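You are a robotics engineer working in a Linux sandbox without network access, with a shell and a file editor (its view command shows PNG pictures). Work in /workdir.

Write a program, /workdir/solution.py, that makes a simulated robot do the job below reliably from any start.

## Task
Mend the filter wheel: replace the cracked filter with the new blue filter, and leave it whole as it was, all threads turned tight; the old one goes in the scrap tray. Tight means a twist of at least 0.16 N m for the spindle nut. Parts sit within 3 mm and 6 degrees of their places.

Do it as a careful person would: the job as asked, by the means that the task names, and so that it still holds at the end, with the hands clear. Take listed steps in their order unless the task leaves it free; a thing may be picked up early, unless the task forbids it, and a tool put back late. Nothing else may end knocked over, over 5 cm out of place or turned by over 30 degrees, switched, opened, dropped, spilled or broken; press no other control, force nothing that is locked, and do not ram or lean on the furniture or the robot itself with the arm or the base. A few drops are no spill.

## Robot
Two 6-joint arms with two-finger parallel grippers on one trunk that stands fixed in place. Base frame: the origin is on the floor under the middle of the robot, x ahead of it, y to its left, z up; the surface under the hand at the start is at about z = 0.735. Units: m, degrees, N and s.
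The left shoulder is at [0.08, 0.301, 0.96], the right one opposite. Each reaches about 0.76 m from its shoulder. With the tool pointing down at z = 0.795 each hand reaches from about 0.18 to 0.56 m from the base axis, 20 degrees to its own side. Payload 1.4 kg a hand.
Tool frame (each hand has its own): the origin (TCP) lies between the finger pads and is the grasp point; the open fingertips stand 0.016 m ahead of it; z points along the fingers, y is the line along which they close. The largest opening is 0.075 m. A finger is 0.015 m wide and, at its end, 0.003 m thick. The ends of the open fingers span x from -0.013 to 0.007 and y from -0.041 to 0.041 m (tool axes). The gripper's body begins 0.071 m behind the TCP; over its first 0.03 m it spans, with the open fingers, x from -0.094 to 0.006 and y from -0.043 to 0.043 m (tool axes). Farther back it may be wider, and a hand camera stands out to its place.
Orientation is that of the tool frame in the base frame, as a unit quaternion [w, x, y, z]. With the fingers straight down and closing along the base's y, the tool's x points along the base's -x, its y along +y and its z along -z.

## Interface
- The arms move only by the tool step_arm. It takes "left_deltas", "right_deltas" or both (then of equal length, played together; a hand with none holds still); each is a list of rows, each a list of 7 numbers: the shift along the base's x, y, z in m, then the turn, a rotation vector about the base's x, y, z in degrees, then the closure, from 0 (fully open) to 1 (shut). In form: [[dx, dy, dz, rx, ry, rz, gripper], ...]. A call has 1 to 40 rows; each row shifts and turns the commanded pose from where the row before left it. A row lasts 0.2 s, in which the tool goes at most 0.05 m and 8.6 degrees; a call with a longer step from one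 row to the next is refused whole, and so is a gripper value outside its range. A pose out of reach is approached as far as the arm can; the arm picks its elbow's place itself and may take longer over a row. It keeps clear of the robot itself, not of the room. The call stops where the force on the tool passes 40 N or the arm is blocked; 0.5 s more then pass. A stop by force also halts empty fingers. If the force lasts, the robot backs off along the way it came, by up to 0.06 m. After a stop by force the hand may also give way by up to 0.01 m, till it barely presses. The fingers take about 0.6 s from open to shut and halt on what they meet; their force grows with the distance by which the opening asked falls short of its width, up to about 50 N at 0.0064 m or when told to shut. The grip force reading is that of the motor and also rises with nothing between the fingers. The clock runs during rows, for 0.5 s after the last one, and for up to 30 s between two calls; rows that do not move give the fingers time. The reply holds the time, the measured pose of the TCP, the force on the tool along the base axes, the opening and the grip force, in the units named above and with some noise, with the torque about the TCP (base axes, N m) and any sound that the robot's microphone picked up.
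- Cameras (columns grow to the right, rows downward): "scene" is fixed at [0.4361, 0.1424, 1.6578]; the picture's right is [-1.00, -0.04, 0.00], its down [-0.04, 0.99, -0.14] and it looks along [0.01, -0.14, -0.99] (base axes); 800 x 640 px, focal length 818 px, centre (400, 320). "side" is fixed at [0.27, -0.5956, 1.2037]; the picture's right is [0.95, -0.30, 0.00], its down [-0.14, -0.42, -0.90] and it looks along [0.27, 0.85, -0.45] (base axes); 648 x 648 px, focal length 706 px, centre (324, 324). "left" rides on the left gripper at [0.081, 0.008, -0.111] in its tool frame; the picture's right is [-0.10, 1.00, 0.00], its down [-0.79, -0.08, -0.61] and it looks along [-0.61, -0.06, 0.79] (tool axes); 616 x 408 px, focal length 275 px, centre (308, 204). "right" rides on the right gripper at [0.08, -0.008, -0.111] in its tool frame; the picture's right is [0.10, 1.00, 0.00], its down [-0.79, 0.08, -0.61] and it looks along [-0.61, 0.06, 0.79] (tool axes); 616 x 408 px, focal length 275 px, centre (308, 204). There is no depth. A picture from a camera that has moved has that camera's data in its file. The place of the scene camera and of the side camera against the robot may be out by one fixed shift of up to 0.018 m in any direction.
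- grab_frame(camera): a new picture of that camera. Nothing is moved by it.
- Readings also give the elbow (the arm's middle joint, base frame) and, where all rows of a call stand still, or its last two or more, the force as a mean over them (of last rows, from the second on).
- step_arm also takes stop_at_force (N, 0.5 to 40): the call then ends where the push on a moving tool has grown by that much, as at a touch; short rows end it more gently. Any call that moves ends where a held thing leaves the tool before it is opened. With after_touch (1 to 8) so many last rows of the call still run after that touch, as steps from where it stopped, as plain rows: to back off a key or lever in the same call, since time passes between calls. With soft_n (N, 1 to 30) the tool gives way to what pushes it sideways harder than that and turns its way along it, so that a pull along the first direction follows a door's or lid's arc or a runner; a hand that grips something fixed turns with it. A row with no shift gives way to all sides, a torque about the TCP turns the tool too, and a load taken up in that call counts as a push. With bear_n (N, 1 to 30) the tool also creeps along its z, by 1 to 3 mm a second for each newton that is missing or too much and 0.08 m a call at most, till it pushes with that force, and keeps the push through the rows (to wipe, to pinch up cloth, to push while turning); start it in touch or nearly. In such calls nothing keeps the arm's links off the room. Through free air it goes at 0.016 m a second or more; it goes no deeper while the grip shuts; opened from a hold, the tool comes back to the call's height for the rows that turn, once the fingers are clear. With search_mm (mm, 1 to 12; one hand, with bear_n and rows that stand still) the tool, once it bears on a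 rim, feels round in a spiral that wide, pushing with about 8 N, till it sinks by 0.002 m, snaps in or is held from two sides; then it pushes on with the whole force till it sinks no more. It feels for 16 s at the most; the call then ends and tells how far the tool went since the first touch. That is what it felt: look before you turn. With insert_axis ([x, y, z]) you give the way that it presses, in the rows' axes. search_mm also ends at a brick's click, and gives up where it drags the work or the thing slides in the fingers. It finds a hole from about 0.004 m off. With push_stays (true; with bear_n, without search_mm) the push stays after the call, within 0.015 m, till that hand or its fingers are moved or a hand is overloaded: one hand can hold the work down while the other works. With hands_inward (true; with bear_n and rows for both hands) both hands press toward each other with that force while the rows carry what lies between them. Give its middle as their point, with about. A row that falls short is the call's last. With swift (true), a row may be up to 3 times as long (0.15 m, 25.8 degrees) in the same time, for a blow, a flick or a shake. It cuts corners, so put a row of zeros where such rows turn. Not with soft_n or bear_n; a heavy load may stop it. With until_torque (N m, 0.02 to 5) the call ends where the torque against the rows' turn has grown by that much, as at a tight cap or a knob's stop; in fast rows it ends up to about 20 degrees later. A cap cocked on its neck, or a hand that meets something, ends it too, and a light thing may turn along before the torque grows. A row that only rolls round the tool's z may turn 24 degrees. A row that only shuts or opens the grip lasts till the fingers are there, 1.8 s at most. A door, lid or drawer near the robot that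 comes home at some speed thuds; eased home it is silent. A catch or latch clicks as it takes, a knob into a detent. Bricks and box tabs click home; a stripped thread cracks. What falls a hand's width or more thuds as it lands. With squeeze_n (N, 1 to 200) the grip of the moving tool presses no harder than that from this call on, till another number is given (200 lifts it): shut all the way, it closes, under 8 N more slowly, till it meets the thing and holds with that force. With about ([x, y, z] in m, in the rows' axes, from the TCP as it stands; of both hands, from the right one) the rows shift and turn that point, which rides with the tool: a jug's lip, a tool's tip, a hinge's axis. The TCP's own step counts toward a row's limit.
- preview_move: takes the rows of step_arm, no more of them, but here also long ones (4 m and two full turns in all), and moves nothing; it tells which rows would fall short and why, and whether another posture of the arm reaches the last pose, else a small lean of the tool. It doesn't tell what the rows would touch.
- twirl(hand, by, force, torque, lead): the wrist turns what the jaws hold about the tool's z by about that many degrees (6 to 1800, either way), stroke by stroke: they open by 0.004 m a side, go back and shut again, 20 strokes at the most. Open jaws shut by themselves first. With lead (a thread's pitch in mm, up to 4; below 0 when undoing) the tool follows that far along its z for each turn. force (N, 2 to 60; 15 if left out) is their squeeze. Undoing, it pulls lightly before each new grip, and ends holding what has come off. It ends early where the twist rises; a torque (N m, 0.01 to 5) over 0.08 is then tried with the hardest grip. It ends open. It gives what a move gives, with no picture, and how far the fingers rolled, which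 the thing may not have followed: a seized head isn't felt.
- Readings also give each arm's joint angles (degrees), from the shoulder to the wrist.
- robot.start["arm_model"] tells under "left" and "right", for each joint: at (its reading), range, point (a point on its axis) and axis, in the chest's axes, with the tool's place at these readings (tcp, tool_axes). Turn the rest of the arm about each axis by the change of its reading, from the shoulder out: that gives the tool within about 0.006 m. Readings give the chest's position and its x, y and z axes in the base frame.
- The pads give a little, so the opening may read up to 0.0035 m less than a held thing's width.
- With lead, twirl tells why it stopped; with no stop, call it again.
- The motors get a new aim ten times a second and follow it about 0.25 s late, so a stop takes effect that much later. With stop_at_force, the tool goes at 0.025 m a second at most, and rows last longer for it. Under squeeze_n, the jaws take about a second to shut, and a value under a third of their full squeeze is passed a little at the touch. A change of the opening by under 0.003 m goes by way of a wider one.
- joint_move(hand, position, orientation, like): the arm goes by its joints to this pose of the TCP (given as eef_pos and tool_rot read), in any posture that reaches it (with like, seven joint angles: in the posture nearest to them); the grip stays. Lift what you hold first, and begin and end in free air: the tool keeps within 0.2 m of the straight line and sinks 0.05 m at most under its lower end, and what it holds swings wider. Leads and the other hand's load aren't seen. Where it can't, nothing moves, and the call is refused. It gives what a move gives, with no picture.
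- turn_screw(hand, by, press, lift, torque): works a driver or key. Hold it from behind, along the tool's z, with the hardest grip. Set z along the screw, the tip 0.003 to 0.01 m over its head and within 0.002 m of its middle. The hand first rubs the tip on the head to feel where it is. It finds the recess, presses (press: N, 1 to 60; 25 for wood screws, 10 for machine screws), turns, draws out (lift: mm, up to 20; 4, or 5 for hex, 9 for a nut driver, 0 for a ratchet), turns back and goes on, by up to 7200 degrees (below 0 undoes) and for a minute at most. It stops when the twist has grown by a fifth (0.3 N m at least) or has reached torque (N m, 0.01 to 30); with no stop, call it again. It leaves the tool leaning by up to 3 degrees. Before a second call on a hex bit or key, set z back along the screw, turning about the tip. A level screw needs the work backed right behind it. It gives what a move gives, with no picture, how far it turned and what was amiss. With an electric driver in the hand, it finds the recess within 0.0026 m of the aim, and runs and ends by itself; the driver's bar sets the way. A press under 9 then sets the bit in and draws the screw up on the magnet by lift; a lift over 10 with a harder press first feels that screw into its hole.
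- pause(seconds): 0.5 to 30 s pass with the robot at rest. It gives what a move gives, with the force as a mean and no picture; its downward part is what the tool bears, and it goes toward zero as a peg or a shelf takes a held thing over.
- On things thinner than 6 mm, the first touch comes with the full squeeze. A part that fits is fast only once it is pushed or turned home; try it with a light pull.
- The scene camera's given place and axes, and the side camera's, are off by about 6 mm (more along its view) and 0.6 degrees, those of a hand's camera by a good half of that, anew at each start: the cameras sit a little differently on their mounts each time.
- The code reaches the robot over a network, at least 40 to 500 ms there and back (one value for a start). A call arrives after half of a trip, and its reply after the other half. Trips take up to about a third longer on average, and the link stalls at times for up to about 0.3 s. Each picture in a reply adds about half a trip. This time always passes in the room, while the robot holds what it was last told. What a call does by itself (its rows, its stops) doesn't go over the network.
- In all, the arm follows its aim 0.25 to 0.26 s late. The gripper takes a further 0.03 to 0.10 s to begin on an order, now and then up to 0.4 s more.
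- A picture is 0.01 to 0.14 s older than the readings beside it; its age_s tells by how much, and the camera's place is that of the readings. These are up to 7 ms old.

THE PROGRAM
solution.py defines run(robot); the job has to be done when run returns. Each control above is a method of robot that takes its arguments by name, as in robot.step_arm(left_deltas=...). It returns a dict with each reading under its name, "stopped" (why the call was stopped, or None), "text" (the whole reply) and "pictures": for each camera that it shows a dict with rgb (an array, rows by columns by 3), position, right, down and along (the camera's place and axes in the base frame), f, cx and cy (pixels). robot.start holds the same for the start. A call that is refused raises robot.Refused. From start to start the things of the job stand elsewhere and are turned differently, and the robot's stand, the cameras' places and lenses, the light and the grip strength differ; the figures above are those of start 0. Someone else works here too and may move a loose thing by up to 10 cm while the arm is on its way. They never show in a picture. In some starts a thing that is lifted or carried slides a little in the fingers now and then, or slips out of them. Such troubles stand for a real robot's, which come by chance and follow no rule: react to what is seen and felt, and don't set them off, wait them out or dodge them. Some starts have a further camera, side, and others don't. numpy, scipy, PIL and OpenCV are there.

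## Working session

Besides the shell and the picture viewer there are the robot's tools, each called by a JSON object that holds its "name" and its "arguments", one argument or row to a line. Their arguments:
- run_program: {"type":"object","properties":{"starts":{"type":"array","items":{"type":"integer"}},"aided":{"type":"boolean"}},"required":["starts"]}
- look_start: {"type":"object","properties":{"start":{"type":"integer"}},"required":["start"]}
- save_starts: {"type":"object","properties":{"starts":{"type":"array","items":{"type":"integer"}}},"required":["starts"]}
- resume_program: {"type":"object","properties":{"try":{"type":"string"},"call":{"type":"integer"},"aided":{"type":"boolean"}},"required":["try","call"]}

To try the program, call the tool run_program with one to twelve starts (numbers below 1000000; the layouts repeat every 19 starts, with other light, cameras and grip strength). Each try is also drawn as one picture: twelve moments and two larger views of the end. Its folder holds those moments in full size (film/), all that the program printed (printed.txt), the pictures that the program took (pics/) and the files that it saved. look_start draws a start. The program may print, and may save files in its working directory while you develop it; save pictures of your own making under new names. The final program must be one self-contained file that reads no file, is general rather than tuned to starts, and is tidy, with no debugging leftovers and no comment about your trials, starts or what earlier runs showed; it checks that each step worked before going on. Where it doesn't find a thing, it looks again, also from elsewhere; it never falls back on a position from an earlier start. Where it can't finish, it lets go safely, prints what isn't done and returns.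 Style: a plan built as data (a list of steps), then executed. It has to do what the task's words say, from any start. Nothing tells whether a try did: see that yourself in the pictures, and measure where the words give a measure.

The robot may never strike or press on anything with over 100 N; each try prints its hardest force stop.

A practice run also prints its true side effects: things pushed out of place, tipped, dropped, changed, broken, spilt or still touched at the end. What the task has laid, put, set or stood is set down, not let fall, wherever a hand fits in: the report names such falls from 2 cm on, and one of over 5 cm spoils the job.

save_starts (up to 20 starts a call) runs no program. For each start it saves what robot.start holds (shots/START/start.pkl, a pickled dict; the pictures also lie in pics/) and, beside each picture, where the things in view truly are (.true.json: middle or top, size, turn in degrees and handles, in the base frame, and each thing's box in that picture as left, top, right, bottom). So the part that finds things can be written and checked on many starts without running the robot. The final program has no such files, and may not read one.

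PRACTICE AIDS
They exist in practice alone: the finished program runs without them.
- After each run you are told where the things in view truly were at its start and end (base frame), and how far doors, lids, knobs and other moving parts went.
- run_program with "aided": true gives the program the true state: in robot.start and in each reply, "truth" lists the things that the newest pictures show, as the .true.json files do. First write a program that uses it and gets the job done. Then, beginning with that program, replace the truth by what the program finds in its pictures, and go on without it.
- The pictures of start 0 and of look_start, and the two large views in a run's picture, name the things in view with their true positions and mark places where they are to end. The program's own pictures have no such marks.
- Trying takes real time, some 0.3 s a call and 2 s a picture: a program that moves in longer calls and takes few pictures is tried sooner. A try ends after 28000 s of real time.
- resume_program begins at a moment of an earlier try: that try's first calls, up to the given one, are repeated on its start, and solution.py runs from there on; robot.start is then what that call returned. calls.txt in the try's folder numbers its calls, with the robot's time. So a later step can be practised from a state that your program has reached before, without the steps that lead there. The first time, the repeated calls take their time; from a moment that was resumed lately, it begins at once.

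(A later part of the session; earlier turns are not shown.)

{"name": "run_program", "arguments": {
  "starts": [322,324,325,327,330,335,336,337,338,339,340,341],
  "aided": true
}}

```text
start 322: the program ran to its end; ended at 1363 s after 848 calls; force stops 0; side effects: none; picture: runs/055_start322/film.png
truly, at the start (base frame, m): filter module middle [0.457, 0.169, 0.786], turned -85.0 degrees; blue filter middle [0.535, -0.04, 0.744], turned 107.0 degrees; baffle ring middle [0.412, 0.165, 0.786], turned -85.0 degrees; teal filter middle [0.438, 0.128, 0.776], turned -85.0 degrees; baffle ring middle [0.438, 0.128, 0.786], turned -85.0 degrees; green filter middle [0.483, 0.132, 0.776], turned -85.0 degrees; baffle ring middle [0.483, 0.132, 0.786], turned -85.0 degrees; yellow filter middle [0.502, 0.173, 0.776], turned -85.0 degrees; baffle ring middle [0.502, 0.173, 0.786], turned -85.0 degrees; red filter middle [0.476, 0.21, 0.776], turned -85.0 degrees; baffle ring middle [0.476, 0.21, 0.786], turned -85.0 degrees; purple filter middle [0.431, 0.206, 0.776], turned -85.0 degrees; baffle ring middle [0.431, 0.206, 0.786], turned -85.0 degrees; wheel cover middle [0.457, 0.169, 0.801], turned -85.0 degrees; belt pulley middle [0.457, 0.169, 0.818], turned -85.0 degrees; spindle nut middle [0.457, 0.169, 0.834], turned -85.0 degrees
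truly, at the end (base frame, m): filter module middle [0.457, 0.169, 0.786], turned -85.0 degrees; blue filter middle [0.412, 0.165, 0.776], turned 110.0 degrees; baffle ring middle [0.412, 0.165, 0.786], turned -147.0 degrees; teal filter middle [0.438, 0.128, 0.776], turned -85.0 degrees; baffle ring middle [0.438, 0.129, 0.786], turned -85.0 degrees; green filter middle [0.483, 0.132, 0.776], turned -85.0 degrees; baffle ring middle [0.482, 0.132, 0.786], turned -85.0 degrees; yellow filter middle [0.502, 0.173, 0.776], turned -85.0 degrees; baffle ring middle [0.502, 0.173, 0.786], turned -85.0 degrees; red filter middle [0.476, 0.21, 0.776], turned -85.0 degrees; baffle ring middle [0.476, 0.209, 0.786], turned -85.0 degrees; purple filter middle [0.431, 0.206, 0.776], turned -85.0 degrees; baffle ring middle [0.431, 0.205, 0.786], turned -85.0 degrees; wheel cover middle [0.457, 0.169, 0.801], turned 155.0 degrees; belt pulley middle [0.457, 0.168, 0.818], turned -78.0 degrees; spindle nut middle [0.392, 0.292, 0.744], turned 22.0 degrees
DROP baffle ring at [339.31 254.28  76.45] rel [-104.33  101.15   76.45]
set aside baffle ring: the baffle ring slipped out of the fingers
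rescue ends baffle ring False [362.38 290.4   -0.99] None [([0.374, 0.304, 0.743], 0)]
DROP wheel cover at [508.73 368.92  16.4 ] rel [ 65.09 215.78  16.4 ]
fit wheel cover: the wheel cover slipped out of the fingers
rescue ends wheel cover False [509.28 370.55  -0.72] None [([0.521, 0.385, 0.745], 0)]
fit spindle nut: the spindle nut has moved
fit spindle nut: the spindle nut slipped out of the fingers
rescue ends spindle nut False [407.8  188.54  52.23] None [([0.392, 0.292, 0.744], 180)]
fit spindle nut: the spindle nut is out of reach
rescue ends spindle nut False [413.07 194.86  52.77] None [([0.392, 0.292, 0.744], 180)]
fit spindle nut: the spindle nut is out of reach
rescue ends spindle nut False [408.97 188.66  53.34] None [([0.392, 0.292, 0.744], 180)]
fit spindle nut: the spindle nut is out of reach
rescue ends spindle nut False [408.85 188.45  53.29] None [([0.392, 0.292, 0.744], 180)]
fit spindle nut: the spindle nut is out of reach
rescue ends spindle nut False [413.23 194.89  52.8 ] None [([0.392, 0.292, 0.744], 180)]
fit spindle nut: the spindle nut is out of reach
rescue ends spindle nut False [409.18 188.7   52.95] None [([0.392, 0.292, 0.744], 180)]
fit spindle nut: the spindle nut is out of reach
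Not done from fit spindle nut

start 324: the program ran to its end; ended at 1154 s after 842 calls; force stops 0; side effects: none; picture: runs/055_start324/film.png
truly, at the start (base frame, m): filter module middle [0.514, 0.092, 0.786], turned -55.0 degrees; blue filter middle [0.579, -0.062, 0.744], turned -6.0 degrees; baffle ring middle [0.477, 0.066, 0.786], turned -55.0 degrees; teal filter middle [0.518, 0.047, 0.776], turned -55.0 degrees; baffle ring middle [0.518, 0.047, 0.786], turned -55.0 degrees; green filter middle [0.555, 0.072, 0.776], turned -55.0 degrees; baffle ring middle [0.555, 0.072, 0.786], turned -55.0 degrees; yellow filter middle [0.551, 0.117, 0.776], turned -55.0 degrees; baffle ring middle [0.551, 0.117, 0.786], turned -55.0 degrees; red filter middle [0.51, 0.136, 0.776], turned -55.0 degrees; baffle ring middle [0.51, 0.136, 0.786], turned -55.0 degrees; purple filter middle [0.473, 0.111, 0.776], turned -55.0 degrees; baffle ring middle [0.473, 0.111, 0.786], turned -55.0 degrees; wheel cover middle [0.514, 0.092, 0.801], turned -55.0 degrees; belt pulley middle [0.514, 0.092, 0.818], turned -55.0 degrees; spindle nut middle [0.514, 0.092, 0.834], turned -55.0 degrees
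truly, at the end (base frame, m): filter module middle [0.514, 0.092, 0.786], turned -55.0 degrees; blue filter middle [0.477, 0.066, 0.776], turned -6.0 degrees; baffle ring middle [0.476, 0.066, 0.786], turned -65.0 degrees; teal filter middle [0.517, 0.047, 0.776], turned -55.0 degrees; baffle ring middle [0.518, 0.047, 0.786], turned -55.0 degrees; green filter middle [0.555, 0.072, 0.776], turned -55.0 degrees; baffle ring middle [0.554, 0.072, 0.786], turned -55.0 degrees; yellow filter middle [0.551, 0.117, 0.776], turned -55.0 degrees; baffle ring middle [0.551, 0.117, 0.786], turned -55.0 degrees; red filter middle [0.51, 0.136, 0.776], turned -55.0 degrees; baffle ring middle [0.511, 0.136, 0.786], turned -55.0 degrees; purple filter middle [0.473, 0.111, 0.776], turned -55.0 degrees; baffle ring middle [0.474, 0.111, 0.786], turned -55.0 degrees; wheel cover middle [0.515, 0.092, 0.801], turned -115.0 degrees; belt pulley middle [0.514, 0.091, 0.818], turned -54.0 degrees; spindle nut middle [0.37, 0.327, 0.748], turned 66.0 degrees
set aside belt pulley: the belt pulley slipped out of the fingers
rescue ends belt pulley False [323.41 280.13  -2.12] None [([0.312, 0.258, 0.742], 0)]
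DROP wheel cover at [468.6  365.65 109.98] rel [-55.22 252.85 109.98]
set aside wheel cover: the wheel cover slipped out of the fingers
rescue ends wheel cover False [467.3  364.47   0.26] None [([0.456, 0.343, 0.745], 0)]
DROP spindle nut at [359.13 361.38  18.36] rel [-164.69  248.58   18.36]
fit spindle nut: the spindle nut slipped out of the fingers
rescue ends spindle nut False [740.46   9.06  -1.87] None [([0.37, 0.327, 0.748], 90)]
fit spindle nut: the spindle nut is out of reach
fit spindle nut: the spindle nut is out of reach
fit spindle nut: the spindle nut is out of reach
fit spindle nut: the spindle nut is out of reach
fit spindle nut: the spindle nut is out of reach
fit spindle nut: the spindle nut is out of reach
fit spindle nut: the spindle nut is out of reach
Not done from fit spindle nut

start 325: the program ran to its end; ended at 1731 s after 957 calls; force stops 0; side effects: none; picture: runs/055_start325/film.png
truly, at the start (base frame, m): filter module middle [0.512, 0.176, 0.786], turned -125.0 degrees; blue filter middle [0.564, -0.073, 0.744], turned 121.0 degrees; baffle ring middle [0.476, 0.202, 0.786], turned -125.0 degrees; teal filter middle [0.472, 0.157, 0.776], turned -125.0 degrees; baffle ring middle [0.472, 0.157, 0.786], turned -125.0 degrees; green filter middle [0.509, 0.132, 0.776], turned -125.0 degrees; baffle ring middle [0.509, 0.132, 0.786], turned -125.0 degrees; yellow filter middle [0.549, 0.151, 0.776], turned -125.0 degrees; baffle ring middle [0.549, 0.151, 0.786], turned -125.0 degrees; red filter middle [0.553, 0.195, 0.776], turned -125.0 degrees; baffle ring middle [0.553, 0.195, 0.786], turned -125.0 degrees; purple filter middle [0.516, 0.221, 0.776], turned -125.0 degrees; baffle ring middle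 [0.516, 0.221, 0.786], turned -125.0 degrees; wheel cover middle [0.512, 0.176, 0.801], turned -125.0 degrees; belt pulley middle [0.512, 0.176, 0.818], turned -125.0 degrees; spindle nut middle [0.512, 0.176, 0.834], turned -125.0 degrees
truly, at the end (base frame, m): filter module middle [0.512, 0.176, 0.786], turned -125.0 degrees; blue filter middle [0.475, 0.202, 0.776], turned -115.0 degrees; baffle ring middle [0.475, 0.202, 0.786], turned -125.0 degrees; teal filter middle [0.472, 0.157, 0.776], turned -125.0 degrees; baffle ring middle [0.472, 0.158, 0.786], turned -125.0 degrees; green filter middle [0.508, 0.132, 0.776], turned -125.0 degrees; baffle ring middle [0.508, 0.132, 0.786], turned -125.0 degrees; yellow filter middle [0.549, 0.151, 0.776], turned -125.0 degrees; baffle ring middle [0.549, 0.151, 0.786], turned -125.0 degrees; red filter middle [0.553, 0.195, 0.776], turned -125.0 degrees; baffle ring middle [0.553, 0.196, 0.786], turned -125.0 degrees; purple filter middle [0.516, 0.221, 0.776], turned -125.0 degrees; baffle ring middle [0.516, 0.221, 0.786], turned -125.0 degrees; wheel cover middle [0.512, 0.176, 0.801], turned -125.0 degrees; belt pulley middle [0.512, 0.177, 0.818], turned -117.0 degrees; spindle nut middle [0.512, 0.176, 0.834], turned -152.0 degrees
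DROP spindle nut at [421.8  279.8   86.25] rel [-79.03 102.32  86.25]
set aside spindle nut: the spindle nut slipped out of the fingers
rescue ends spindle nut False [420.94 277.92  -0.24] None [([0.434, 0.276, 0.744], 0)]
DROP new filter at [491.91 -40.87  65.23] rel [  -8.92 -218.34   65.23]
fit new filter: the new filter slipped out of the fingers
rescue ends new filter False [454.99 -53.19  -3.74] None [([0.466, -0.052, 0.744], 180)]
fit new filter: the fingers do not get round the new filter
rescue ends new filter False [321.91 153.79  -0.47] None [([0.335, 0.158, 0.744], 0)]
tilted []
Done t=1730 calls=957 pics=241

start 327: the program ran to its end; ended at 1639 s after 1040 calls; force stops 0; side effects: none; picture: runs/055_start327/film.png
truly, at the start (base frame, m): filter module middle [0.539, 0.208, 0.786], turned -97.0 degrees; blue filter middle [0.534, 0.041, 0.744], turned 63.0 degrees; baffle ring middle [0.494, 0.214, 0.786], turned -97.0 degrees; teal filter middle [0.511, 0.172, 0.776], turned -97.0 degrees; baffle ring middle [0.511, 0.172, 0.786], turned -97.0 degrees; green filter middle [0.556, 0.166, 0.776], turned -97.0 degrees; baffle ring middle [0.556, 0.166, 0.786], turned -97.0 degrees; yellow filter middle [0.583, 0.202, 0.776], turned -97.0 degrees; baffle ring middle [0.583, 0.202, 0.786], turned -97.0 degrees; red filter middle [0.566, 0.244, 0.776], turned -97.0 degrees; baffle ring middle [0.566, 0.244, 0.786], turned -97.0 degrees; purple filter middle [0.521, 0.249, 0.776], turned -97.0 degrees; baffle ring middle [0.521, 0.249, 0.786], turned -97.0 degrees; wheel cover middle [0.539, 0.208, 0.801], turned -97.0 degrees; belt pulley middle [0.539, 0.208, 0.818], turned -97.0 degrees; spindle nut middle [0.539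, 0.208, 0.834], turned -97.0 degrees
truly, at the end (base frame, m): filter module middle [0.539, 0.208, 0.786], turned -97.0 degrees; blue filter middle [0.494, 0.213, 0.776], turned 64.0 degrees; baffle ring middle [0.494, 0.213, 0.786], turned -99.0 degrees; teal filter middle [0.512, 0.172, 0.776], turned -97.0 degrees; baffle ring middle [0.512, 0.172, 0.786], turned -97.0 degrees; green filter middle [0.556, 0.166, 0.776], turned -97.0 degrees; baffle ring middle [0.556, 0.167, 0.786], turned -97.0 degrees; yellow filter middle [0.583, 0.202, 0.776], turned -97.0 degrees; baffle ring middle [0.583, 0.202, 0.786], turned -97.0 degrees; red filter middle [0.566, 0.243, 0.776], turned -97.0 degrees; baffle ring middle [0.566, 0.243, 0.786], turned -97.0 degrees; purple filter middle [0.521, 0.249, 0.776], turned -97.0 degrees; baffle ring middle [0.522, 0.249, 0.786], turned -97.0 degrees; wheel cover middle [0.539, 0.208, 0.801], turned -97.0 degrees; belt pulley middle [0.539, 0.208, 0.818], turned -103.0 degrees; spindle nut middle [0.539, 0.208, 0.834], turned 44.0 degrees
set aside belt pulley: the belt pulley slipped out of the fingers
rescue ends belt pulley False [302.67 304.19   0.74] None [([0.313, 0.301, 0.742], 0)]
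DROP baffle ring at [428.24 400.57  18.44] rel [-101.01  186.46   18.44]
fit baffle ring: the baffle ring slipped out of the fingers
rescue ends baffle ring False [427.18 400.03   0.46] None [([0.439, 0.395, 0.743], 0)]
DROP spindle nut at [451.28 281.53  79.09] rel [-77.98  67.43  79.09]
fit spindle nut: the spindle nut slipped out of the fingers
rescue ends spindle nut False [388.76 273.79  -0.1 ] None [([0.399, 0.268, 0.744], 0)]
tilted []
Done t=1639 calls=1040 pics=267

start 330: the program ran to its end; ended at 1264 s after 866 calls; force stops 0; side effects: none; picture: runs/055_start330/film.png
truly, at the start (base frame, m): filter module middle [0.528, 0.209, 0.786], turned -24.0 degrees; blue filter middle [0.381, 0.11, 0.744], turned 146.0 degrees; baffle ring middle [0.51, 0.167, 0.786], turned -24.0 degrees; teal filter middle [0.555, 0.172, 0.776], turned -24.0 degrees; baffle ring middle [0.555, 0.172, 0.786], turned -24.0 degrees; green filter middle [0.573, 0.213, 0.776], turned -24.0 degrees; baffle ring middle [0.573, 0.213, 0.786], turned -24.0 degrees; yellow filter middle [0.547, 0.25, 0.776], turned -24.0 degrees; baffle ring middle [0.547, 0.25, 0.786], turned -24.0 degrees; red filter middle [0.502, 0.245, 0.776], turned -24.0 degrees; baffle ring middle [0.502, 0.245, 0.786], turned -24.0 degrees; purple filter middle [0.484, 0.204, 0.776], turned -24.0 degrees; baffle ring middle [0.484, 0.204, 0.786], turned -24.0 degrees; wheel cover middle [0.528, 0.209, 0.801], turned -24.0 degrees; belt pulley middle [0.528, 0.209, 0.818], turned -24.0 degrees; spindle nut middle [0.528, 0.209, 0.834], turned -24.0 degrees
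truly, at the end (base frame, m): filter module middle [0.528, 0.208, 0.786], turned -24.0 degrees; blue filter middle [0.51, 0.168, 0.776], turned 145.0 degrees; baffle ring middle [0.51, 0.167, 0.786], turned -24.0 degrees; teal filter middle [0.555, 0.172, 0.776], turned -24.0 degrees; baffle ring middle [0.555, 0.173, 0.786], turned -24.0 degrees; green filter middle [0.573, 0.213, 0.776], turned -24.0 degrees; baffle ring middle [0.572, 0.214, 0.786], turned -24.0 degrees; yellow filter middle [0.547, 0.25, 0.776], turned -24.0 degrees; baffle ring middle [0.546, 0.25, 0.786], turned -24.0 degrees; red filter middle [0.502, 0.245, 0.776], turned -24.0 degrees; baffle ring middle [0.502, 0.245, 0.786], turned -24.0 degrees; purple filter middle [0.484, 0.204, 0.776], turned -24.0 degrees; baffle ring middle [0.484, 0.204, 0.786], turned -24.0 degrees; wheel cover middle [0.529, 0.209, 0.801], turned -84.0 degrees; belt pulley middle [0.528, 0.209, 0.818], turned -24.0 degrees; spindle nut middle [0.528, 0.208, 0.834], turned 142.0 degrees
DROP spindle nut at [493.71 233.58 108.8 ] rel [-35.18  33.22 108.8 ]
set aside spindle nut: the spindle nut slipped out of the fingers
rescue ends spindle nut False [361.3  361.16   0.33] None [([0.362, 0.368, 0.744], 0)]
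DROP wheel cover at [307.44 480.66  20.35] rel [-221.45  280.3    20.35]
fit wheel cover: the wheel cover slipped out of the fingers
rescue ends wheel cover False [307.95 481.84   1.15] None [([0.313, 0.488, 0.745], 0)]
fit wheel cover: the wheel cover slipped out of the fingers
rescue ends wheel cover False [307.82 481.15   1.32] None [([0.313, 0.487, 0.745], 0)]
tilted []
Done t=1263 calls=866 pics=219

start 335: the program ran to its end; ended at 1308 s after 976 calls; force stops 1, the hardest at 45 N; side effects: none; picture: runs/055_start335/film.png
truly, at the start (base frame, m): filter module middle [0.537, 0.092, 0.786], turned -91.0 degrees; blue filter middle [0.541, -0.088, 0.744], turned 133.0 degrees; baffle ring middle [0.492, 0.093, 0.786], turned -91.0 degrees; teal filter middle [0.514, 0.054, 0.776], turned -91.0 degrees; baffle ring middle [0.514, 0.054, 0.786], turned -91.0 degrees; green filter middle [0.559, 0.053, 0.776], turned -91.0 degrees; baffle ring middle [0.559, 0.053, 0.786], turned -91.0 degrees; yellow filter middle [0.582, 0.092, 0.776], turned -91.0 degrees; baffle ring middle [0.582, 0.092, 0.786], turned -91.0 degrees; red filter middle [0.56, 0.131, 0.776], turned -91.0 degrees; baffle ring middle [0.56, 0.131, 0.786], turned -91.0 degrees; purple filter middle [0.515, 0.132, 0.776], turned -91.0 degrees; baffle ring middle [0.515, 0.132, 0.786], turned -91.0 degrees; wheel cover middle [0.537, 0.092, 0.801], turned -91.0 degrees; belt pulley middle [0.537, 0.092, 0.818], turned -91.0 degrees; spindle nut middle [0.537, 0.092, 0.834], turned -91.0 degrees
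truly, at the end (base frame, m): filter module middle [0.537, 0.092, 0.786], turned -91.0 degrees; blue filter middle [0.492, 0.093, 0.776], turned 133.0 degrees; baffle ring middle [0.491, 0.093, 0.786], turned -92.0 degrees; teal filter middle [0.514, 0.054, 0.776], turned -91.0 degrees; baffle ring middle [0.514, 0.054, 0.786], turned -91.0 degrees; green filter middle [0.559, 0.053, 0.776], turned -91.0 degrees; baffle ring middle [0.559, 0.053, 0.786], turned -91.0 degrees; yellow filter middle [0.582, 0.092, 0.776], turned -91.0 degrees; baffle ring middle [0.582, 0.092, 0.786], turned -91.0 degrees; red filter middle [0.56, 0.131, 0.776], turned -91.0 degrees; baffle ring middle [0.56, 0.131, 0.786], turned -91.0 degrees; purple filter middle [0.515, 0.132, 0.776], turned -91.0 degrees; baffle ring middle [0.515, 0.131, 0.786], turned -91.0 degrees; wheel cover middle [0.538, 0.093, 0.801], turned -90.0 degrees; belt pulley middle [0.537, 0.092, 0.818], turned -90.0 degrees; spindle nut middle [0.537, 0.092, 0.834], turned -7.0 degrees
DROP cracked filter at [419.37  15.66  49.12] rel [-138.69  -84.62   49.12]
scrap cracked filter: the cracked filter slipped out of the fingers
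rescue ends cracked filter False [419.48  14.89   1.2 ] None []
DROP baffle ring at [437.99 359.18  16.36] rel [-120.07  258.89   16.36]
fit baffle ring: the baffle ring slipped out of the fingers
rescue ends baffle ring False [436.94 360.18  -0.49] None [([0.417, 0.35, 0.743], 0)]
tilted []
Done t=1308 calls=976 pics=228

start 336: the program ran to its end; ended at 1287 s after 931 calls; force stops 0; side effects: none; picture: runs/055_start336/film.png
truly, at the start (base frame, m): filter module middle [0.51, 0.287, 0.786], turned -144.0 degrees; blue filter middle [0.499, -0.011, 0.744], turned -99.0 degrees; baffle ring middle [0.483, 0.323, 0.786], turned -144.0 degrees; teal filter middle [0.465, 0.282, 0.776], turned -144.0 degrees; baffle ring middle [0.465, 0.282, 0.786], turned -144.0 degrees; green filter middle [0.492, 0.246, 0.776], turned -144.0 degrees; baffle ring middle [0.492, 0.246, 0.786], turned -144.0 degrees; yellow filter middle [0.536, 0.251, 0.776], turned -144.0 degrees; baffle ring middle [0.536, 0.251, 0.786], turned -144.0 degrees; red filter middle [0.555, 0.292, 0.776], turned -144.0 degrees; baffle ring middle [0.555, 0.292, 0.786], turned -144.0 degrees; purple filter middle [0.528, 0.328, 0.776], turned -144.0 degrees; baffle ring middle [0.528, 0.328, 0.786], turned -144.0 degrees; wheel cover middle [0.51, 0.287, 0.801], turned -144.0 degrees; belt pulley middle [0.51, 0.287, 0.818], turned -144.0 degrees; spindle nut middle [0.51, 0.287, 0.834], turned -144.0 degrees
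truly, at the end (base frame, m): filter module middle [0.51, 0.287, 0.786], turned -144.0 degrees; blue filter middle [0.483, 0.323, 0.776], turned -99.0 degrees; baffle ring middle [0.482, 0.323, 0.786], turned -144.0 degrees; teal filter middle [0.465, 0.282, 0.776], turned -144.0 degrees; baffle ring middle [0.465, 0.282, 0.786], turned -144.0 degrees; green filter middle [0.492, 0.246, 0.776], turned -144.0 degrees; baffle ring middle [0.492, 0.246, 0.786], turned -144.0 degrees; yellow filter middle [0.536, 0.251, 0.776], turned -144.0 degrees; baffle ring middle [0.536, 0.251, 0.786], turned -144.0 degrees; red filter middle [0.554, 0.292, 0.776], turned -144.0 degrees; baffle ring middle [0.554, 0.292, 0.786], turned -144.0 degrees; purple filter middle [0.528, 0.328, 0.776], turned -144.0 degrees; baffle ring middle [0.528, 0.328, 0.786], turned -144.0 degrees; wheel cover middle [0.51, 0.287, 0.801], turned -144.0 degrees; belt pulley middle [0.51, 0.287, 0.818], turned -154.0 degrees; spindle nut middle [0.51, 0.287, 0.834], turned -25.0 degrees
DROP belt pulley at [459.29 294.7  112.26] rel [-44.39  -2.39 112.26]
set aside belt pulley: the belt pulley slipped out of the fingers
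rescue ends belt pulley False [308.71 293.98  -0.31] None [([0.315, 0.284, 0.742], 0)]
DROP wheel cover at [404.8  393.64 102.19] rel [-98.88  96.54 102.19]
fit wheel cover: the wheel cover slipped out of the fingers
rescue ends wheel cover False [359.06 500.55  -0.25] None [([0.368, 0.489, 0.745], 0)]
tilted []
Done t=1287 calls=931 pics=225

start 337: the program ran to its end; ended at 1297 s after 844 calls; force stops 0; side effects: none; picture: runs/055_start337/film.png
truly, at the start (base frame, m): filter module middle [0.434, 0.322, 0.786], turned -32.0 degrees; blue filter middle [0.52, -0.087, 0.744], turned -47.0 degrees; baffle ring middle [0.41, 0.284, 0.786], turned -32.0 degrees; teal filter middle [0.455, 0.282, 0.776], turned -32.0 degrees; baffle ring middle [0.455, 0.282, 0.786], turned -32.0 degrees; green filter middle [0.479, 0.32, 0.776], turned -32.0 degrees; baffle ring middle [0.478, 0.32, 0.786], turned -32.0 degrees; yellow filter middle [0.458, 0.36, 0.776], turned -32.0 degrees; baffle ring middle [0.458, 0.36, 0.786], turned -32.0 degrees; red filter middle [0.413, 0.362, 0.776], turned -32.0 degrees; baffle ring middle [0.413, 0.362, 0.786], turned -32.0 degrees; purple filter middle [0.389, 0.324, 0.776], turned -32.0 degrees; baffle ring middle [0.389, 0.324, 0.786], turned -32.0 degrees; wheel cover middle [0.434, 0.322, 0.801], turned -32.0 degrees; belt pulley middle [0.434, 0.322, 0.818], turned -32.0 degrees; spindle nut middle [0.434, 0.322, 0.834], turned -32.0 degrees
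truly, at the end (base frame, m): filter module middle [0.434, 0.322, 0.786], turned -32.0 degrees; blue filter middle [0.409, 0.284, 0.776], turned 2.0 degrees; baffle ring middle [0.409, 0.284, 0.786], turned -33.0 degrees; teal filter middle [0.454, 0.282, 0.776], turned -32.0 degrees; baffle ring middle [0.454, 0.283, 0.786], turned -32.0 degrees; green filter middle [0.478, 0.32, 0.776], turned -32.0 degrees; baffle ring middle [0.478, 0.32, 0.786], turned -32.0 degrees; yellow filter middle [0.457, 0.36, 0.776], turned -32.0 degrees; baffle ring middle [0.457, 0.36, 0.786], turned -32.0 degrees; red filter middle [0.412, 0.361, 0.776], turned -31.0 degrees; baffle ring middle [0.412, 0.361, 0.786], turned -32.0 degrees; purple filter middle [0.389, 0.324, 0.776], turned -32.0 degrees; baffle ring middle [0.389, 0.324, 0.786], turned -32.0 degrees; wheel cover middle [0.434, 0.321, 0.801], turned -92.0 degrees; belt pulley middle [0.434, 0.322, 0.818], turned -57.0 degrees; spindle nut middle [0.434, 0.322, 0.834], turned 77.0 degrees
DROP belt pulley at [426.15 423.25 101.86] rel [ -9.12 105.55 101.86]
set aside belt pulley: the belt pulley slipped out of the fingers
rescue ends belt pulley False [437.87 440.59  -0.53] None [([0.434, 0.446, 0.742], 0)]
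DROP wheel cover at [425.66 408.94 117.41] rel [ -9.61  91.25 117.41]
set aside wheel cover: the wheel cover slipped out of the fingers
rescue ends wheel cover False [409.48 582.15   0.51] None [([0.405, 0.584, 0.745], 0)]
fit new filter: the new filter is not where it was
tilted []
Done t=1296 calls=844 pics=200

start 338: the program ran to its end; ended at 1471 s after 902 calls; force stops 0; side effects: none; picture: runs/055_start338/film.png
truly, at the start (base frame, m): filter module middle [0.435, 0.244, 0.786], turned -96.0 degrees; blue filter middle [0.543, -0.016, 0.744], turned -7.0 degrees; baffle ring middle [0.39, 0.249, 0.786], turned -96.0 degrees; teal filter middle [0.409, 0.208, 0.776], turned -96.0 degrees; baffle ring middle [0.409, 0.208, 0.786], turned -96.0 degrees; green filter middle [0.454, 0.203, 0.776], turned -96.0 degrees; baffle ring middle [0.454, 0.204, 0.786], turned -96.0 degrees; yellow filter middle [0.48, 0.24, 0.776], turned -96.0 degrees; baffle ring middle [0.48, 0.24, 0.786], turned -96.0 degrees; red filter middle [0.461, 0.281, 0.776], turned -96.0 degrees; baffle ring middle [0.461, 0.281, 0.786], turned -96.0 degrees; purple filter middle [0.417, 0.285, 0.776], turned -96.0 degrees; baffle ring middle [0.417, 0.285, 0.786], turned -96.0 degrees; wheel cover middle [0.435, 0.244, 0.801], turned -96.0 degrees; belt pulley middle [0.435, 0.244, 0.818], turned -96.0 degrees; spindle nut middle [0.435, 0.244, 0.834], turned -96.0 degrees
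truly, at the end (base frame, m): filter module middle [0.435, 0.245, 0.786], turned -96.0 degrees; blue filter middle [0.39, 0.249, 0.776], turned -6.0 degrees; baffle ring middle [0.39, 0.249, 0.786], turned 144.0 degrees; teal filter middle [0.409, 0.208, 0.776], turned -96.0 degrees; baffle ring middle [0.409, 0.208, 0.786], turned -96.0 degrees; green filter middle [0.454, 0.204, 0.776], turned -96.0 degrees; baffle ring middle [0.453, 0.204, 0.786], turned -96.0 degrees; yellow filter middle [0.48, 0.24, 0.776], turned -95.0 degrees; baffle ring middle [0.48, 0.24, 0.786], turned -96.0 degrees; red filter middle [0.461, 0.281, 0.776], turned -96.0 degrees; baffle ring middle [0.461, 0.281, 0.786], turned -96.0 degrees; purple filter middle [0.417, 0.285, 0.776], turned -96.0 degrees; baffle ring middle [0.417, 0.285, 0.786], turned -96.0 degrees; wheel cover middle [0.435, 0.244, 0.801], turned -96.0 degrees; belt pulley middle [0.435, 0.245, 0.818], turned -98.0 degrees; spindle nut middle [0.435, 0.245, 0.834], turned 0.0 degrees
DROP belt pulley at [310.84 377.25  89.93] rel [-109.58  134.22   89.93]
set aside belt pulley: the belt pulley slipped out of the fingers
rescue ends belt pulley False [309.59 376.15   0.13] None [([0.323, 0.377, 0.742], 0)]
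DROP baffle ring at [388.78 275.95  88.94] rel [-31.63  32.93  88.94]
fit baffle ring: the baffle ring slipped out of the fingers
rescue ends baffle ring False [447.3  463.11   1.14] None [([0.462, 0.463, 0.743], 0)]
tilted []
Done t=1470 calls=902 pics=213

start 339: the program ran to its end; ended at 1435 s after 1072 calls; force stops 0; side effects: none; picture: runs/055_start339/film.png
truly, at the start (base frame, m): filter module middle [0.481, 0.211, 0.786], turned -115.0 degrees; blue filter middle [0.666, 0.096, 0.744], turned -72.0 degrees; baffle ring middle [0.44, 0.229, 0.786], turned -115.0 degrees; teal filter middle [0.445, 0.185, 0.776], turned -115.0 degrees; baffle ring middle [0.445, 0.185, 0.786], turned -115.0 degrees; green filter middle [0.486, 0.166, 0.776], turned -115.0 degrees; baffle ring middle [0.486, 0.166, 0.786], turned -115.0 degrees; yellow filter middle [0.522, 0.192, 0.776], turned -115.0 degrees; baffle ring middle [0.522, 0.192, 0.786], turned -115.0 degrees; red filter middle [0.518, 0.237, 0.776], turned -115.0 degrees; baffle ring middle [0.518, 0.237, 0.786], turned -115.0 degrees; purple filter middle [0.477, 0.256, 0.776], turned -115.0 degrees; baffle ring middle [0.477, 0.255, 0.786], turned -115.0 degrees; wheel cover middle [0.481, 0.211, 0.801], turned -115.0 degrees; belt pulley middle [0.481, 0.211, 0.818], turned -115.0 degrees; spindle nut middle [0.481, 0.211, 0.834], turned -115.0 degrees
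truly, at the end (base frame, m): filter module middle [0.481, 0.211, 0.786], turned -115.0 degrees; blue filter middle [0.44, 0.23, 0.776], turned 89.0 degrees; baffle ring middle [0.44, 0.23, 0.786], turned -115.0 degrees; teal filter middle [0.445, 0.185, 0.776], turned -114.0 degrees; baffle ring middle [0.445, 0.185, 0.786], turned -115.0 degrees; green filter middle [0.486, 0.166, 0.776], turned -114.0 degrees; baffle ring middle [0.486, 0.166, 0.786], turned -115.0 degrees; yellow filter middle [0.522, 0.192, 0.776], turned -114.0 degrees; baffle ring middle [0.522, 0.192, 0.786], turned -115.0 degrees; red filter middle [0.518, 0.237, 0.776], turned -115.0 degrees; baffle ring middle [0.518, 0.237, 0.786], turned -114.0 degrees; purple filter middle [0.477, 0.256, 0.776], turned -114.0 degrees; baffle ring middle [0.477, 0.255, 0.786], turned -115.0 degrees; wheel cover middle [0.481, 0.211, 0.801], turned -115.0 degrees; belt pulley middle [0.481, 0.21, 0.818], turned -115.0 degrees; spindle nut middle [0.481, 0.211, 0.834], turned 8.0 degrees
DROP belt pulley at [380.61 285.31 103.71] rel [-116.1    55.77  103.71]
set aside belt pulley: the belt pulley slipped out of the fingers
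rescue ends belt pulley False [371.54 284.72   0.24] None [([0.356, 0.267, 0.742], 0)]
DROP new filter at [523.05  44.6   66.91] rel [  26.34 -184.94   66.91]
fit new filter: the new filter slipped out of the fingers
rescue ends new filter False [333.73 127.63   1.67] None [([0.319, 0.11, 0.744], 0)]
fit wheel cover: the wheel cover does not go onto its seat
tilted []
Done t=1435 calls=1072 pics=265

start 340: the program ran to its end; ended at 2393 s after 1409 calls; force stops 0; side effects: fw cracked on the floor; fw cracked was dropped, not set down; picture: runs/055_start340/film.png
truly, at the start (base frame, m): filter module middle [0.407, 0.19, 0.786], turned -89.0 degrees; blue filter middle [0.631, 0.137, 0.744], turned -133.0 degrees; baffle ring middle [0.362, 0.19, 0.786], turned -89.0 degrees; teal filter middle [0.385, 0.151, 0.776], turned -89.0 degrees; baffle ring middle [0.385, 0.151, 0.786], turned -89.0 degrees; green filter middle [0.43, 0.151, 0.776], turned -89.0 degrees; baffle ring middle [0.43, 0.151, 0.786], turned -90.0 degrees; yellow filter middle [0.452, 0.19, 0.776], turned -89.0 degrees; baffle ring middle [0.452, 0.19, 0.786], turned -89.0 degrees; red filter middle [0.43, 0.229, 0.776], turned -89.0 degrees; baffle ring middle [0.43, 0.229, 0.786], turned -89.0 degrees; purple filter middle [0.385, 0.229, 0.776], turned -89.0 degrees; baffle ring middle [0.385, 0.229, 0.786], turned -90.0 degrees; wheel cover middle [0.407, 0.19, 0.801], turned -89.0 degrees; belt pulley middle [0.407, 0.19, 0.818], turned -89.0 degrees; spindle nut middle [0.407, 0.19, 0.834], turned -89.0 degrees
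truly, at the end (base frame, m): filter module middle [0.407, 0.19, 0.786], turned -89.0 degrees; blue filter middle [0.631, 0.137, 0.744], turned -133.0 degrees; baffle ring middle [0.292, 0.442, 0.743], turned -50.0 degrees; teal filter middle [0.385, 0.151, 0.776], turned -89.0 degrees; baffle ring middle [0.385, 0.151, 0.786], turned -89.0 degrees; green filter middle [0.43, 0.151, 0.776], turned -89.0 degrees; baffle ring middle [0.43, 0.152, 0.786], turned -90.0 degrees; yellow filter middle [0.452, 0.19, 0.776], turned -89.0 degrees; baffle ring middle [0.452, 0.19, 0.786], turned -89.0 degrees; red filter middle [0.429, 0.229, 0.776], turned -89.0 degrees; baffle ring middle [0.429, 0.229, 0.786], turned -89.0 degrees; purple filter middle [0.385, 0.229, 0.776], turned -89.0 degrees; baffle ring middle [0.385, 0.228, 0.786], turned -90.0 degrees; wheel cover middle [0.379, -0.042, 0.745], turned -90.0 degrees; belt pulley middle [0.293, 0.336, 0.742], turned -90.0 degrees; spindle nut middle [0.353, 0.395, 0.744], turned 27.0 degrees
DROP cracked filter at [434.11 140.8  119.87] rel [ 23.15 -61.19 119.87]
scrap cracked filter: the cracked filter slipped out of the fingers
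rescue ends cracked filter True [459.73 116.4  119.06] None []
scrap cracked filter: the fallen cracked filter is nowhere to be seen
rescue ends cracked filter False [ 719.91 -194.84    6.12] None []
scrap cracked filter: there is no room to rake the cracked filter in
rescue ends cracked filter True [ 719.91 -194.84    6.12] None []
scrap cracked filter: the fallen cracked filter is nowhere to be seen
rescue ends cracked filter True [ 719.91 -194.84    6.12] None []
scrap cracked filter: the fallen cracked filter is nowhere to be seen
rescue ends cracked filter True [ 719.91 -194.84    6.12] None []
scrap cracked filter: the fallen cracked filter is nowhere to be seen
rescue ends cracked filter True [ 719.91 -194.84    6.12] None []
scrap cracked filter: the fallen cracked filter is nowhere to be seen
rescue ends cracked filter True [ 719.91 -194.84    6.12] None []
scrap cracked filter: the fallen cracked filter is nowhere to be seen
Not done from scrap cracked filter

start 341: the program ran to its end; ended at 1150 s after 929 calls; force stops 0; side effects: none; picture: runs/055_start341/film.png
truly, at the start (base frame, m): filter module middle [0.457, 0.169, 0.786], turned -85.0 degrees; blue filter middle [0.535, -0.04, 0.744], turned 107.0 degrees; baffle ring middle [0.412, 0.165, 0.786], turned -85.0 degrees; teal filter middle [0.438, 0.128, 0.776], turned -85.0 degrees; baffle ring middle [0.438, 0.128, 0.786], turned -85.0 degrees; green filter middle [0.483, 0.132, 0.776], turned -85.0 degrees; baffle ring middle [0.483, 0.132, 0.786], turned -85.0 degrees; yellow filter middle [0.502, 0.173, 0.776], turned -85.0 degrees; baffle ring middle [0.502, 0.173, 0.786], turned -85.0 degrees; red filter middle [0.476, 0.21, 0.776], turned -85.0 degrees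; baffle ring middle [0.476, 0.21, 0.786], turned -85.0 degrees; purple filter middle [0.431, 0.206, 0.776], turned -85.0 degrees; baffle ring middle [0.431, 0.206, 0.786], turned -85.0 degrees; wheel cover middle [0.457, 0.169, 0.801], turned -85.0 degrees; belt pulley middle [0.457, 0.169, 0.818], turned -85.0 degrees; spindle nut middle [0.457, 0.169, 0.834], turned -85.0 degrees
truly, at the end (base frame, m): filter module middle [0.457, 0.169, 0.786], turned -85.0 degrees; blue filter middle [0.412, 0.165, 0.776], turned 106.0 degrees; baffle ring middle [0.412, 0.164, 0.786], turned -91.0 degrees; teal filter middle [0.438, 0.128, 0.776], turned -84.0 degrees; baffle ring middle [0.438, 0.127, 0.786], turned -85.0 degrees; green filter middle [0.483, 0.132, 0.776], turned -85.0 degrees; baffle ring middle [0.482, 0.132, 0.786], turned -85.0 degrees; yellow filter middle [0.502, 0.173, 0.776], turned -85.0 degrees; baffle ring middle [0.502, 0.173, 0.786], turned -85.0 degrees; red filter middle [0.476, 0.21, 0.776], turned -85.0 degrees; baffle ring middle [0.476, 0.209, 0.786], turned -85.0 degrees; purple filter middle [0.431, 0.206, 0.776], turned -85.0 degrees; baffle ring middle [0.432, 0.206, 0.786], turned -85.0 degrees; wheel cover middle [0.457, 0.169, 0.801], turned -85.0 degrees; belt pulley middle [0.457, 0.169, 0.818], turned -85.0 degrees; spindle nut middle [0.457, 0.169, 0.834], turned 21.0 degrees
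DROP belt pulley at [334.   304.19  80.66] rel [-114.87  125.46   80.66]
set aside belt pulley: the belt pulley slipped out of the fingers
rescue ends belt pulley False [333.36 304.06   0.55] None [([0.341, 0.295, 0.742], 0)]
DROP cracked filter at [396.55 115.9   77.7 ] rel [-52.33 -62.83  77.7 ]
scrap cracked filter: the cracked filter slipped out of the fingers
rescue ends cracked filter False [379.87 348.6    0.05] None []
tilted []
Done t=1150 calls=929 pics=223
```

```bash
cd /workdir && grep "identify spindle\|PRINT fit spindle" runs/055_start322/log.txt | head -7 | cut -c1-150; echo; grep "identify spindle" runs/055_start324/log.txt | cut -c1-150; echo; grep -n -B7 -A3 "STOP.*force\|STOP.*N " runs/055_start335/log.txt | cut -c1-260 | head -24
```

```text
PRINT fit spindle nut: the spindle nut has moved
PRINT fit spindle nut: the spindle nut slipped out of the fingers
       identify spindle nut at[384.94 280.81 735.  ] span0.02: False False heading0 merit0.59 9.0s
       identify spindle nut at[399.76  32.78 735.  ] span0.02: False False heading0 merit0.36 3.2s
       identify spindle nut at[397.48 192.73 775.  ] span0.05: 0 [10.32 -4.19 12.23] heading0 merit0.64 21.6s
PRINT fit spindle nut: the spindle nut is out of reach
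       identify spindle nut at[407.8  188.54 787.23] span0.01: 0 [5.27 6.32 0.54] heading-0 merit0.77 3.7s

       identify spindle nut at[376.16 345.02 735.  ] span0.02: False False heading0 merit0.56 6.4s
       identify spindle nut at[534.96 172.58 775.  ] span0.05: False False heading0 merit0.49 16.4s
       identify spindle nut at[464.04 123.94 775.  ] span0.05: False False heading0 merit0.60 21.7s
       identify spindle nut at[751.13 209.7  735.  ] span0.02: False False heading0 merit0.57 4.7s
       identify spindle nut at[749.51 101.48 735.  ] span0.02: False False heading0 merit0.49 4.9s
       identify spindle nut at[583.6  101.65 775.  ] span0.05: False False heading0 merit0.00 15.1s
       identify spindle nut at[512.67  53.01 775.  ] span0.05: False False heading0 merit0.38 16.6s
       identify spindle nut at[707.3  468.16 735.  ] span0.02: False False heading0 merit0.50 3.5s
       identify spindle nut at[741.87 229.16 735.  ] span0.02: False False heading0 merit0.45 4.0s
       identify spindle nut at[743.59 131.28 735.  ] span0.02: False False heading0 merit0.50 4.3s
       identify spindle nut at[750.86 160.99 735.  ] span0.02: False False heading0 merit0.47 5.7s
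       identify spindle nut at[749.56  31.23 735.  ] span0.02: 0 [ -9.1  -22.17  -1.87] heading0 merit0.66 4.7s

412- 296 t401 l feel n1 cmd[ 0.01 -0.   -2.2 ] got[-0.1   0.64 -2.4 ] at[-259.08  201.22   28.15] y-40 l19 F[-0.9  0.   0.6] Mz-0.04 w42.8
413- 297 t402 l feel n1 cmd[ 0.01 -0.   -2.2 ] got[ 0.39 -0.19 -2.03] at[-258.69  201.03   26.12] y-40 l19 F[ 1.7  0.7 -1. ] Mz0.00 w42.8
414- 298 t402 l feel n1 cmd[ 0.01 -0.   -2.2 ] got[ 0.19 -0.46 -1.91] at[-258.5   200.57   24.21] y-40 l19 F[0.  1.1 0.7] Mz0.00 w42.8
415- 299 t403 l feel n1 cmd[ 0.01 -0.   -2.2 ] got[-0.61 -0.   -1.9 ] at[-259.11  200.56   22.31] y-40 l19 F[-0.6  0.3  0.5] Mz-0.01 w42.8
416- 300 t404 l feel n1 cmd[ 0.01 -0.   -2.2 ] got[ 0.19 -0.2  -1.16] at[-258.92  200.36   21.15] y-40 l19 F[-4.4  0.5 13. ] Mz-0.10 w42.8
417- 301 t405 l feel n1 cmd[ 0.01 -0.   -2.2 ] got[ 0.3   0.28 -1.57] at[-258.63  200.64   19.59] y-39 l19 F[-4.4  0.2 20.2] Mz0.01 w42.7
418- 302 t406 l feel n1 cmd[ 0.01 -0.   -2.2 ] got[-1.71  0.05 -2.2 ] at[-260.34  200.69   17.39] y-39 l19 F[-6.8  1.4 31.6] Mz-0.03 w42.7
419: 303 t407 l feel n1 cmd[ 0.01 -0.   -2.2 ] got[ 1.12 -0.29  1.75] at[-259.22  200.4    19.13] y-39 l19 F[-6.2  0.3 23.9] Mz0.04 w42.7 STOP stopped in row 1 (left hand): the force on the tool passed its limit at 45 N (the readings are from after the stop); 
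420- 304 t408 l feel n1 cmd[-0.03  0.    5.71] got[-2.41  0.07  2.59] at[-261.63  200.47   21.72] y-39 l19 F[ 1.1  0.  -2.5] Mz-0.01 w42.7 | stops so far: 1, the hardest at 45 N
421- 305 t409 l jaws n1 cmd[0. 0. 0.] got[ 0.4  -0.18  0.8 ] at[-261.22  200.29   22.52] y-39 l19 F[-3.1 -0.1  1.5] Mz-0.05 w62.1 | stops so far: 1, the hardest at 45 N
422- 306 t411 l rise n6 cmd[-0.17  0.01 34.94] got[-0.63  0.27 34.56] at[-261.86  200.55   57.08] y-39 l19 F[ 0.9 -0.4 -2.2] Mz-0.02 w62.1 | stops so far: 1, the hardest at 45 N
```

```bash
cd /workdir && sed -n '/def feel/,/def jiggle/p;/def send/,/def follow/p' src/f_arm.py; sed -n '/def table/,/def cut_out/p' src/b_vision.py | head -40; grep -n "look#.* examine" runs/055_start324/log.txt | tail -24 | awk '{print $(NF-2)}' | tr '\n' ' '; echo;  grep -n "look#.* examine\|identify spindle" runs/055_start322/log.txt | grep -B2 -m3 identify | grep look | awk '{print $(NF-2)}' | tr '\n' ' '
```

```text
    def send(self, rows, **options):
        rows = [[float(value) for value in (*row, self.closure)] for row in rows]
        self.note(self.robot.step_arm(**{self.side + "_deltas": rows}, **options))
        if self.load and self.opening < (self.load.grip.width - 7) * MM:
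            part, self.load = self.load, None
            part.put_at(part.place)
            part.lost = part.fallen = True
            raise Mishap(f"the {part.name} slipped out of the fingers")

    def follow(self, poses, **options):
    def feel(self, distance, stride=2 * MM, limit=2.2 * MM):
        """Go straight up (or down, if negative) in short strides, as long as the hand keeps up.
        Takes back what it fell behind by, and tells whether it got all the way."""
        count = int(np.ceil(abs(distance) / stride))
        stride, aim, lag = distance / count, self.place, 0.0
        for _ in range(count):
            before = self.place[2, 3]
            self.follow([aim, raised(aim, stride)])
            aim = raised(aim, stride)
            lag = max(0.0, 0.9 * lag + abs(stride) - np.sign(stride) * (self.place[2, 3] - before))
            if lag > limit or self.stopped:
                self.follow([aim, raised(aim, -np.sign(stride) * lag)])
                return False
        return True

    def jiggle(self, axis, press=2.5 * MM, sway=2.4 * MM):
    def table(self):
        """Mask of the bare table top: the largest smooth, colourless region."""
        level = np.log(cv2.GaussianBlur(self.image, (0, 0), 1.0) + 8)
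        slope = np.hypot(cv2.Sobel(level, -1, 1, 0), cv2.Sobel(level, -1, 0, 1)).max(2) / 8
        smooth = (slope < 0.016) & (self.fingers == 0) & (np.ptp(level, axis=2) < 0.45)
        smooth = cv2.morphologyEx(smooth.astype(np.uint8), cv2.MORPH_OPEN, np.ones((3, 3), np.uint8))
        count, labels = cv2.connectedComponents(smooth, connectivity=4)
        pixels = self.project(BENCH)
        column, row = pixels[self.shows(pixels)].astype(int).T
        votes = np.bincount(labels[row, column], minlength=count + 1)
        votes[0] = 0
        return (labels == votes.argmax()) & (votes.max() > 0)

    @cached_property
    def colours(self):
        """Hue (degrees), saturation and brightness, with the table as the white."""
        white = np.median(self.image[self.table if self.table.sum() > 500 else self.fingers == 0], axis=0)
        return cv2.cvtColor(self.image / np.maximum(white, 1), cv2.COLOR_RGB2HSV)

    def cut_out(self, mask):
look#185 look#186 look#188 look#189 look#190 look#191 look#192 look#193 look#194 look#195 look#196 look#197 look#198 look#199 look#201 look#202 look#203 look#204 look#205 look#206 look#207 look#208 look#209 look#210 
look#195 look#196 look#198 look#199 look#200 look#201 
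```

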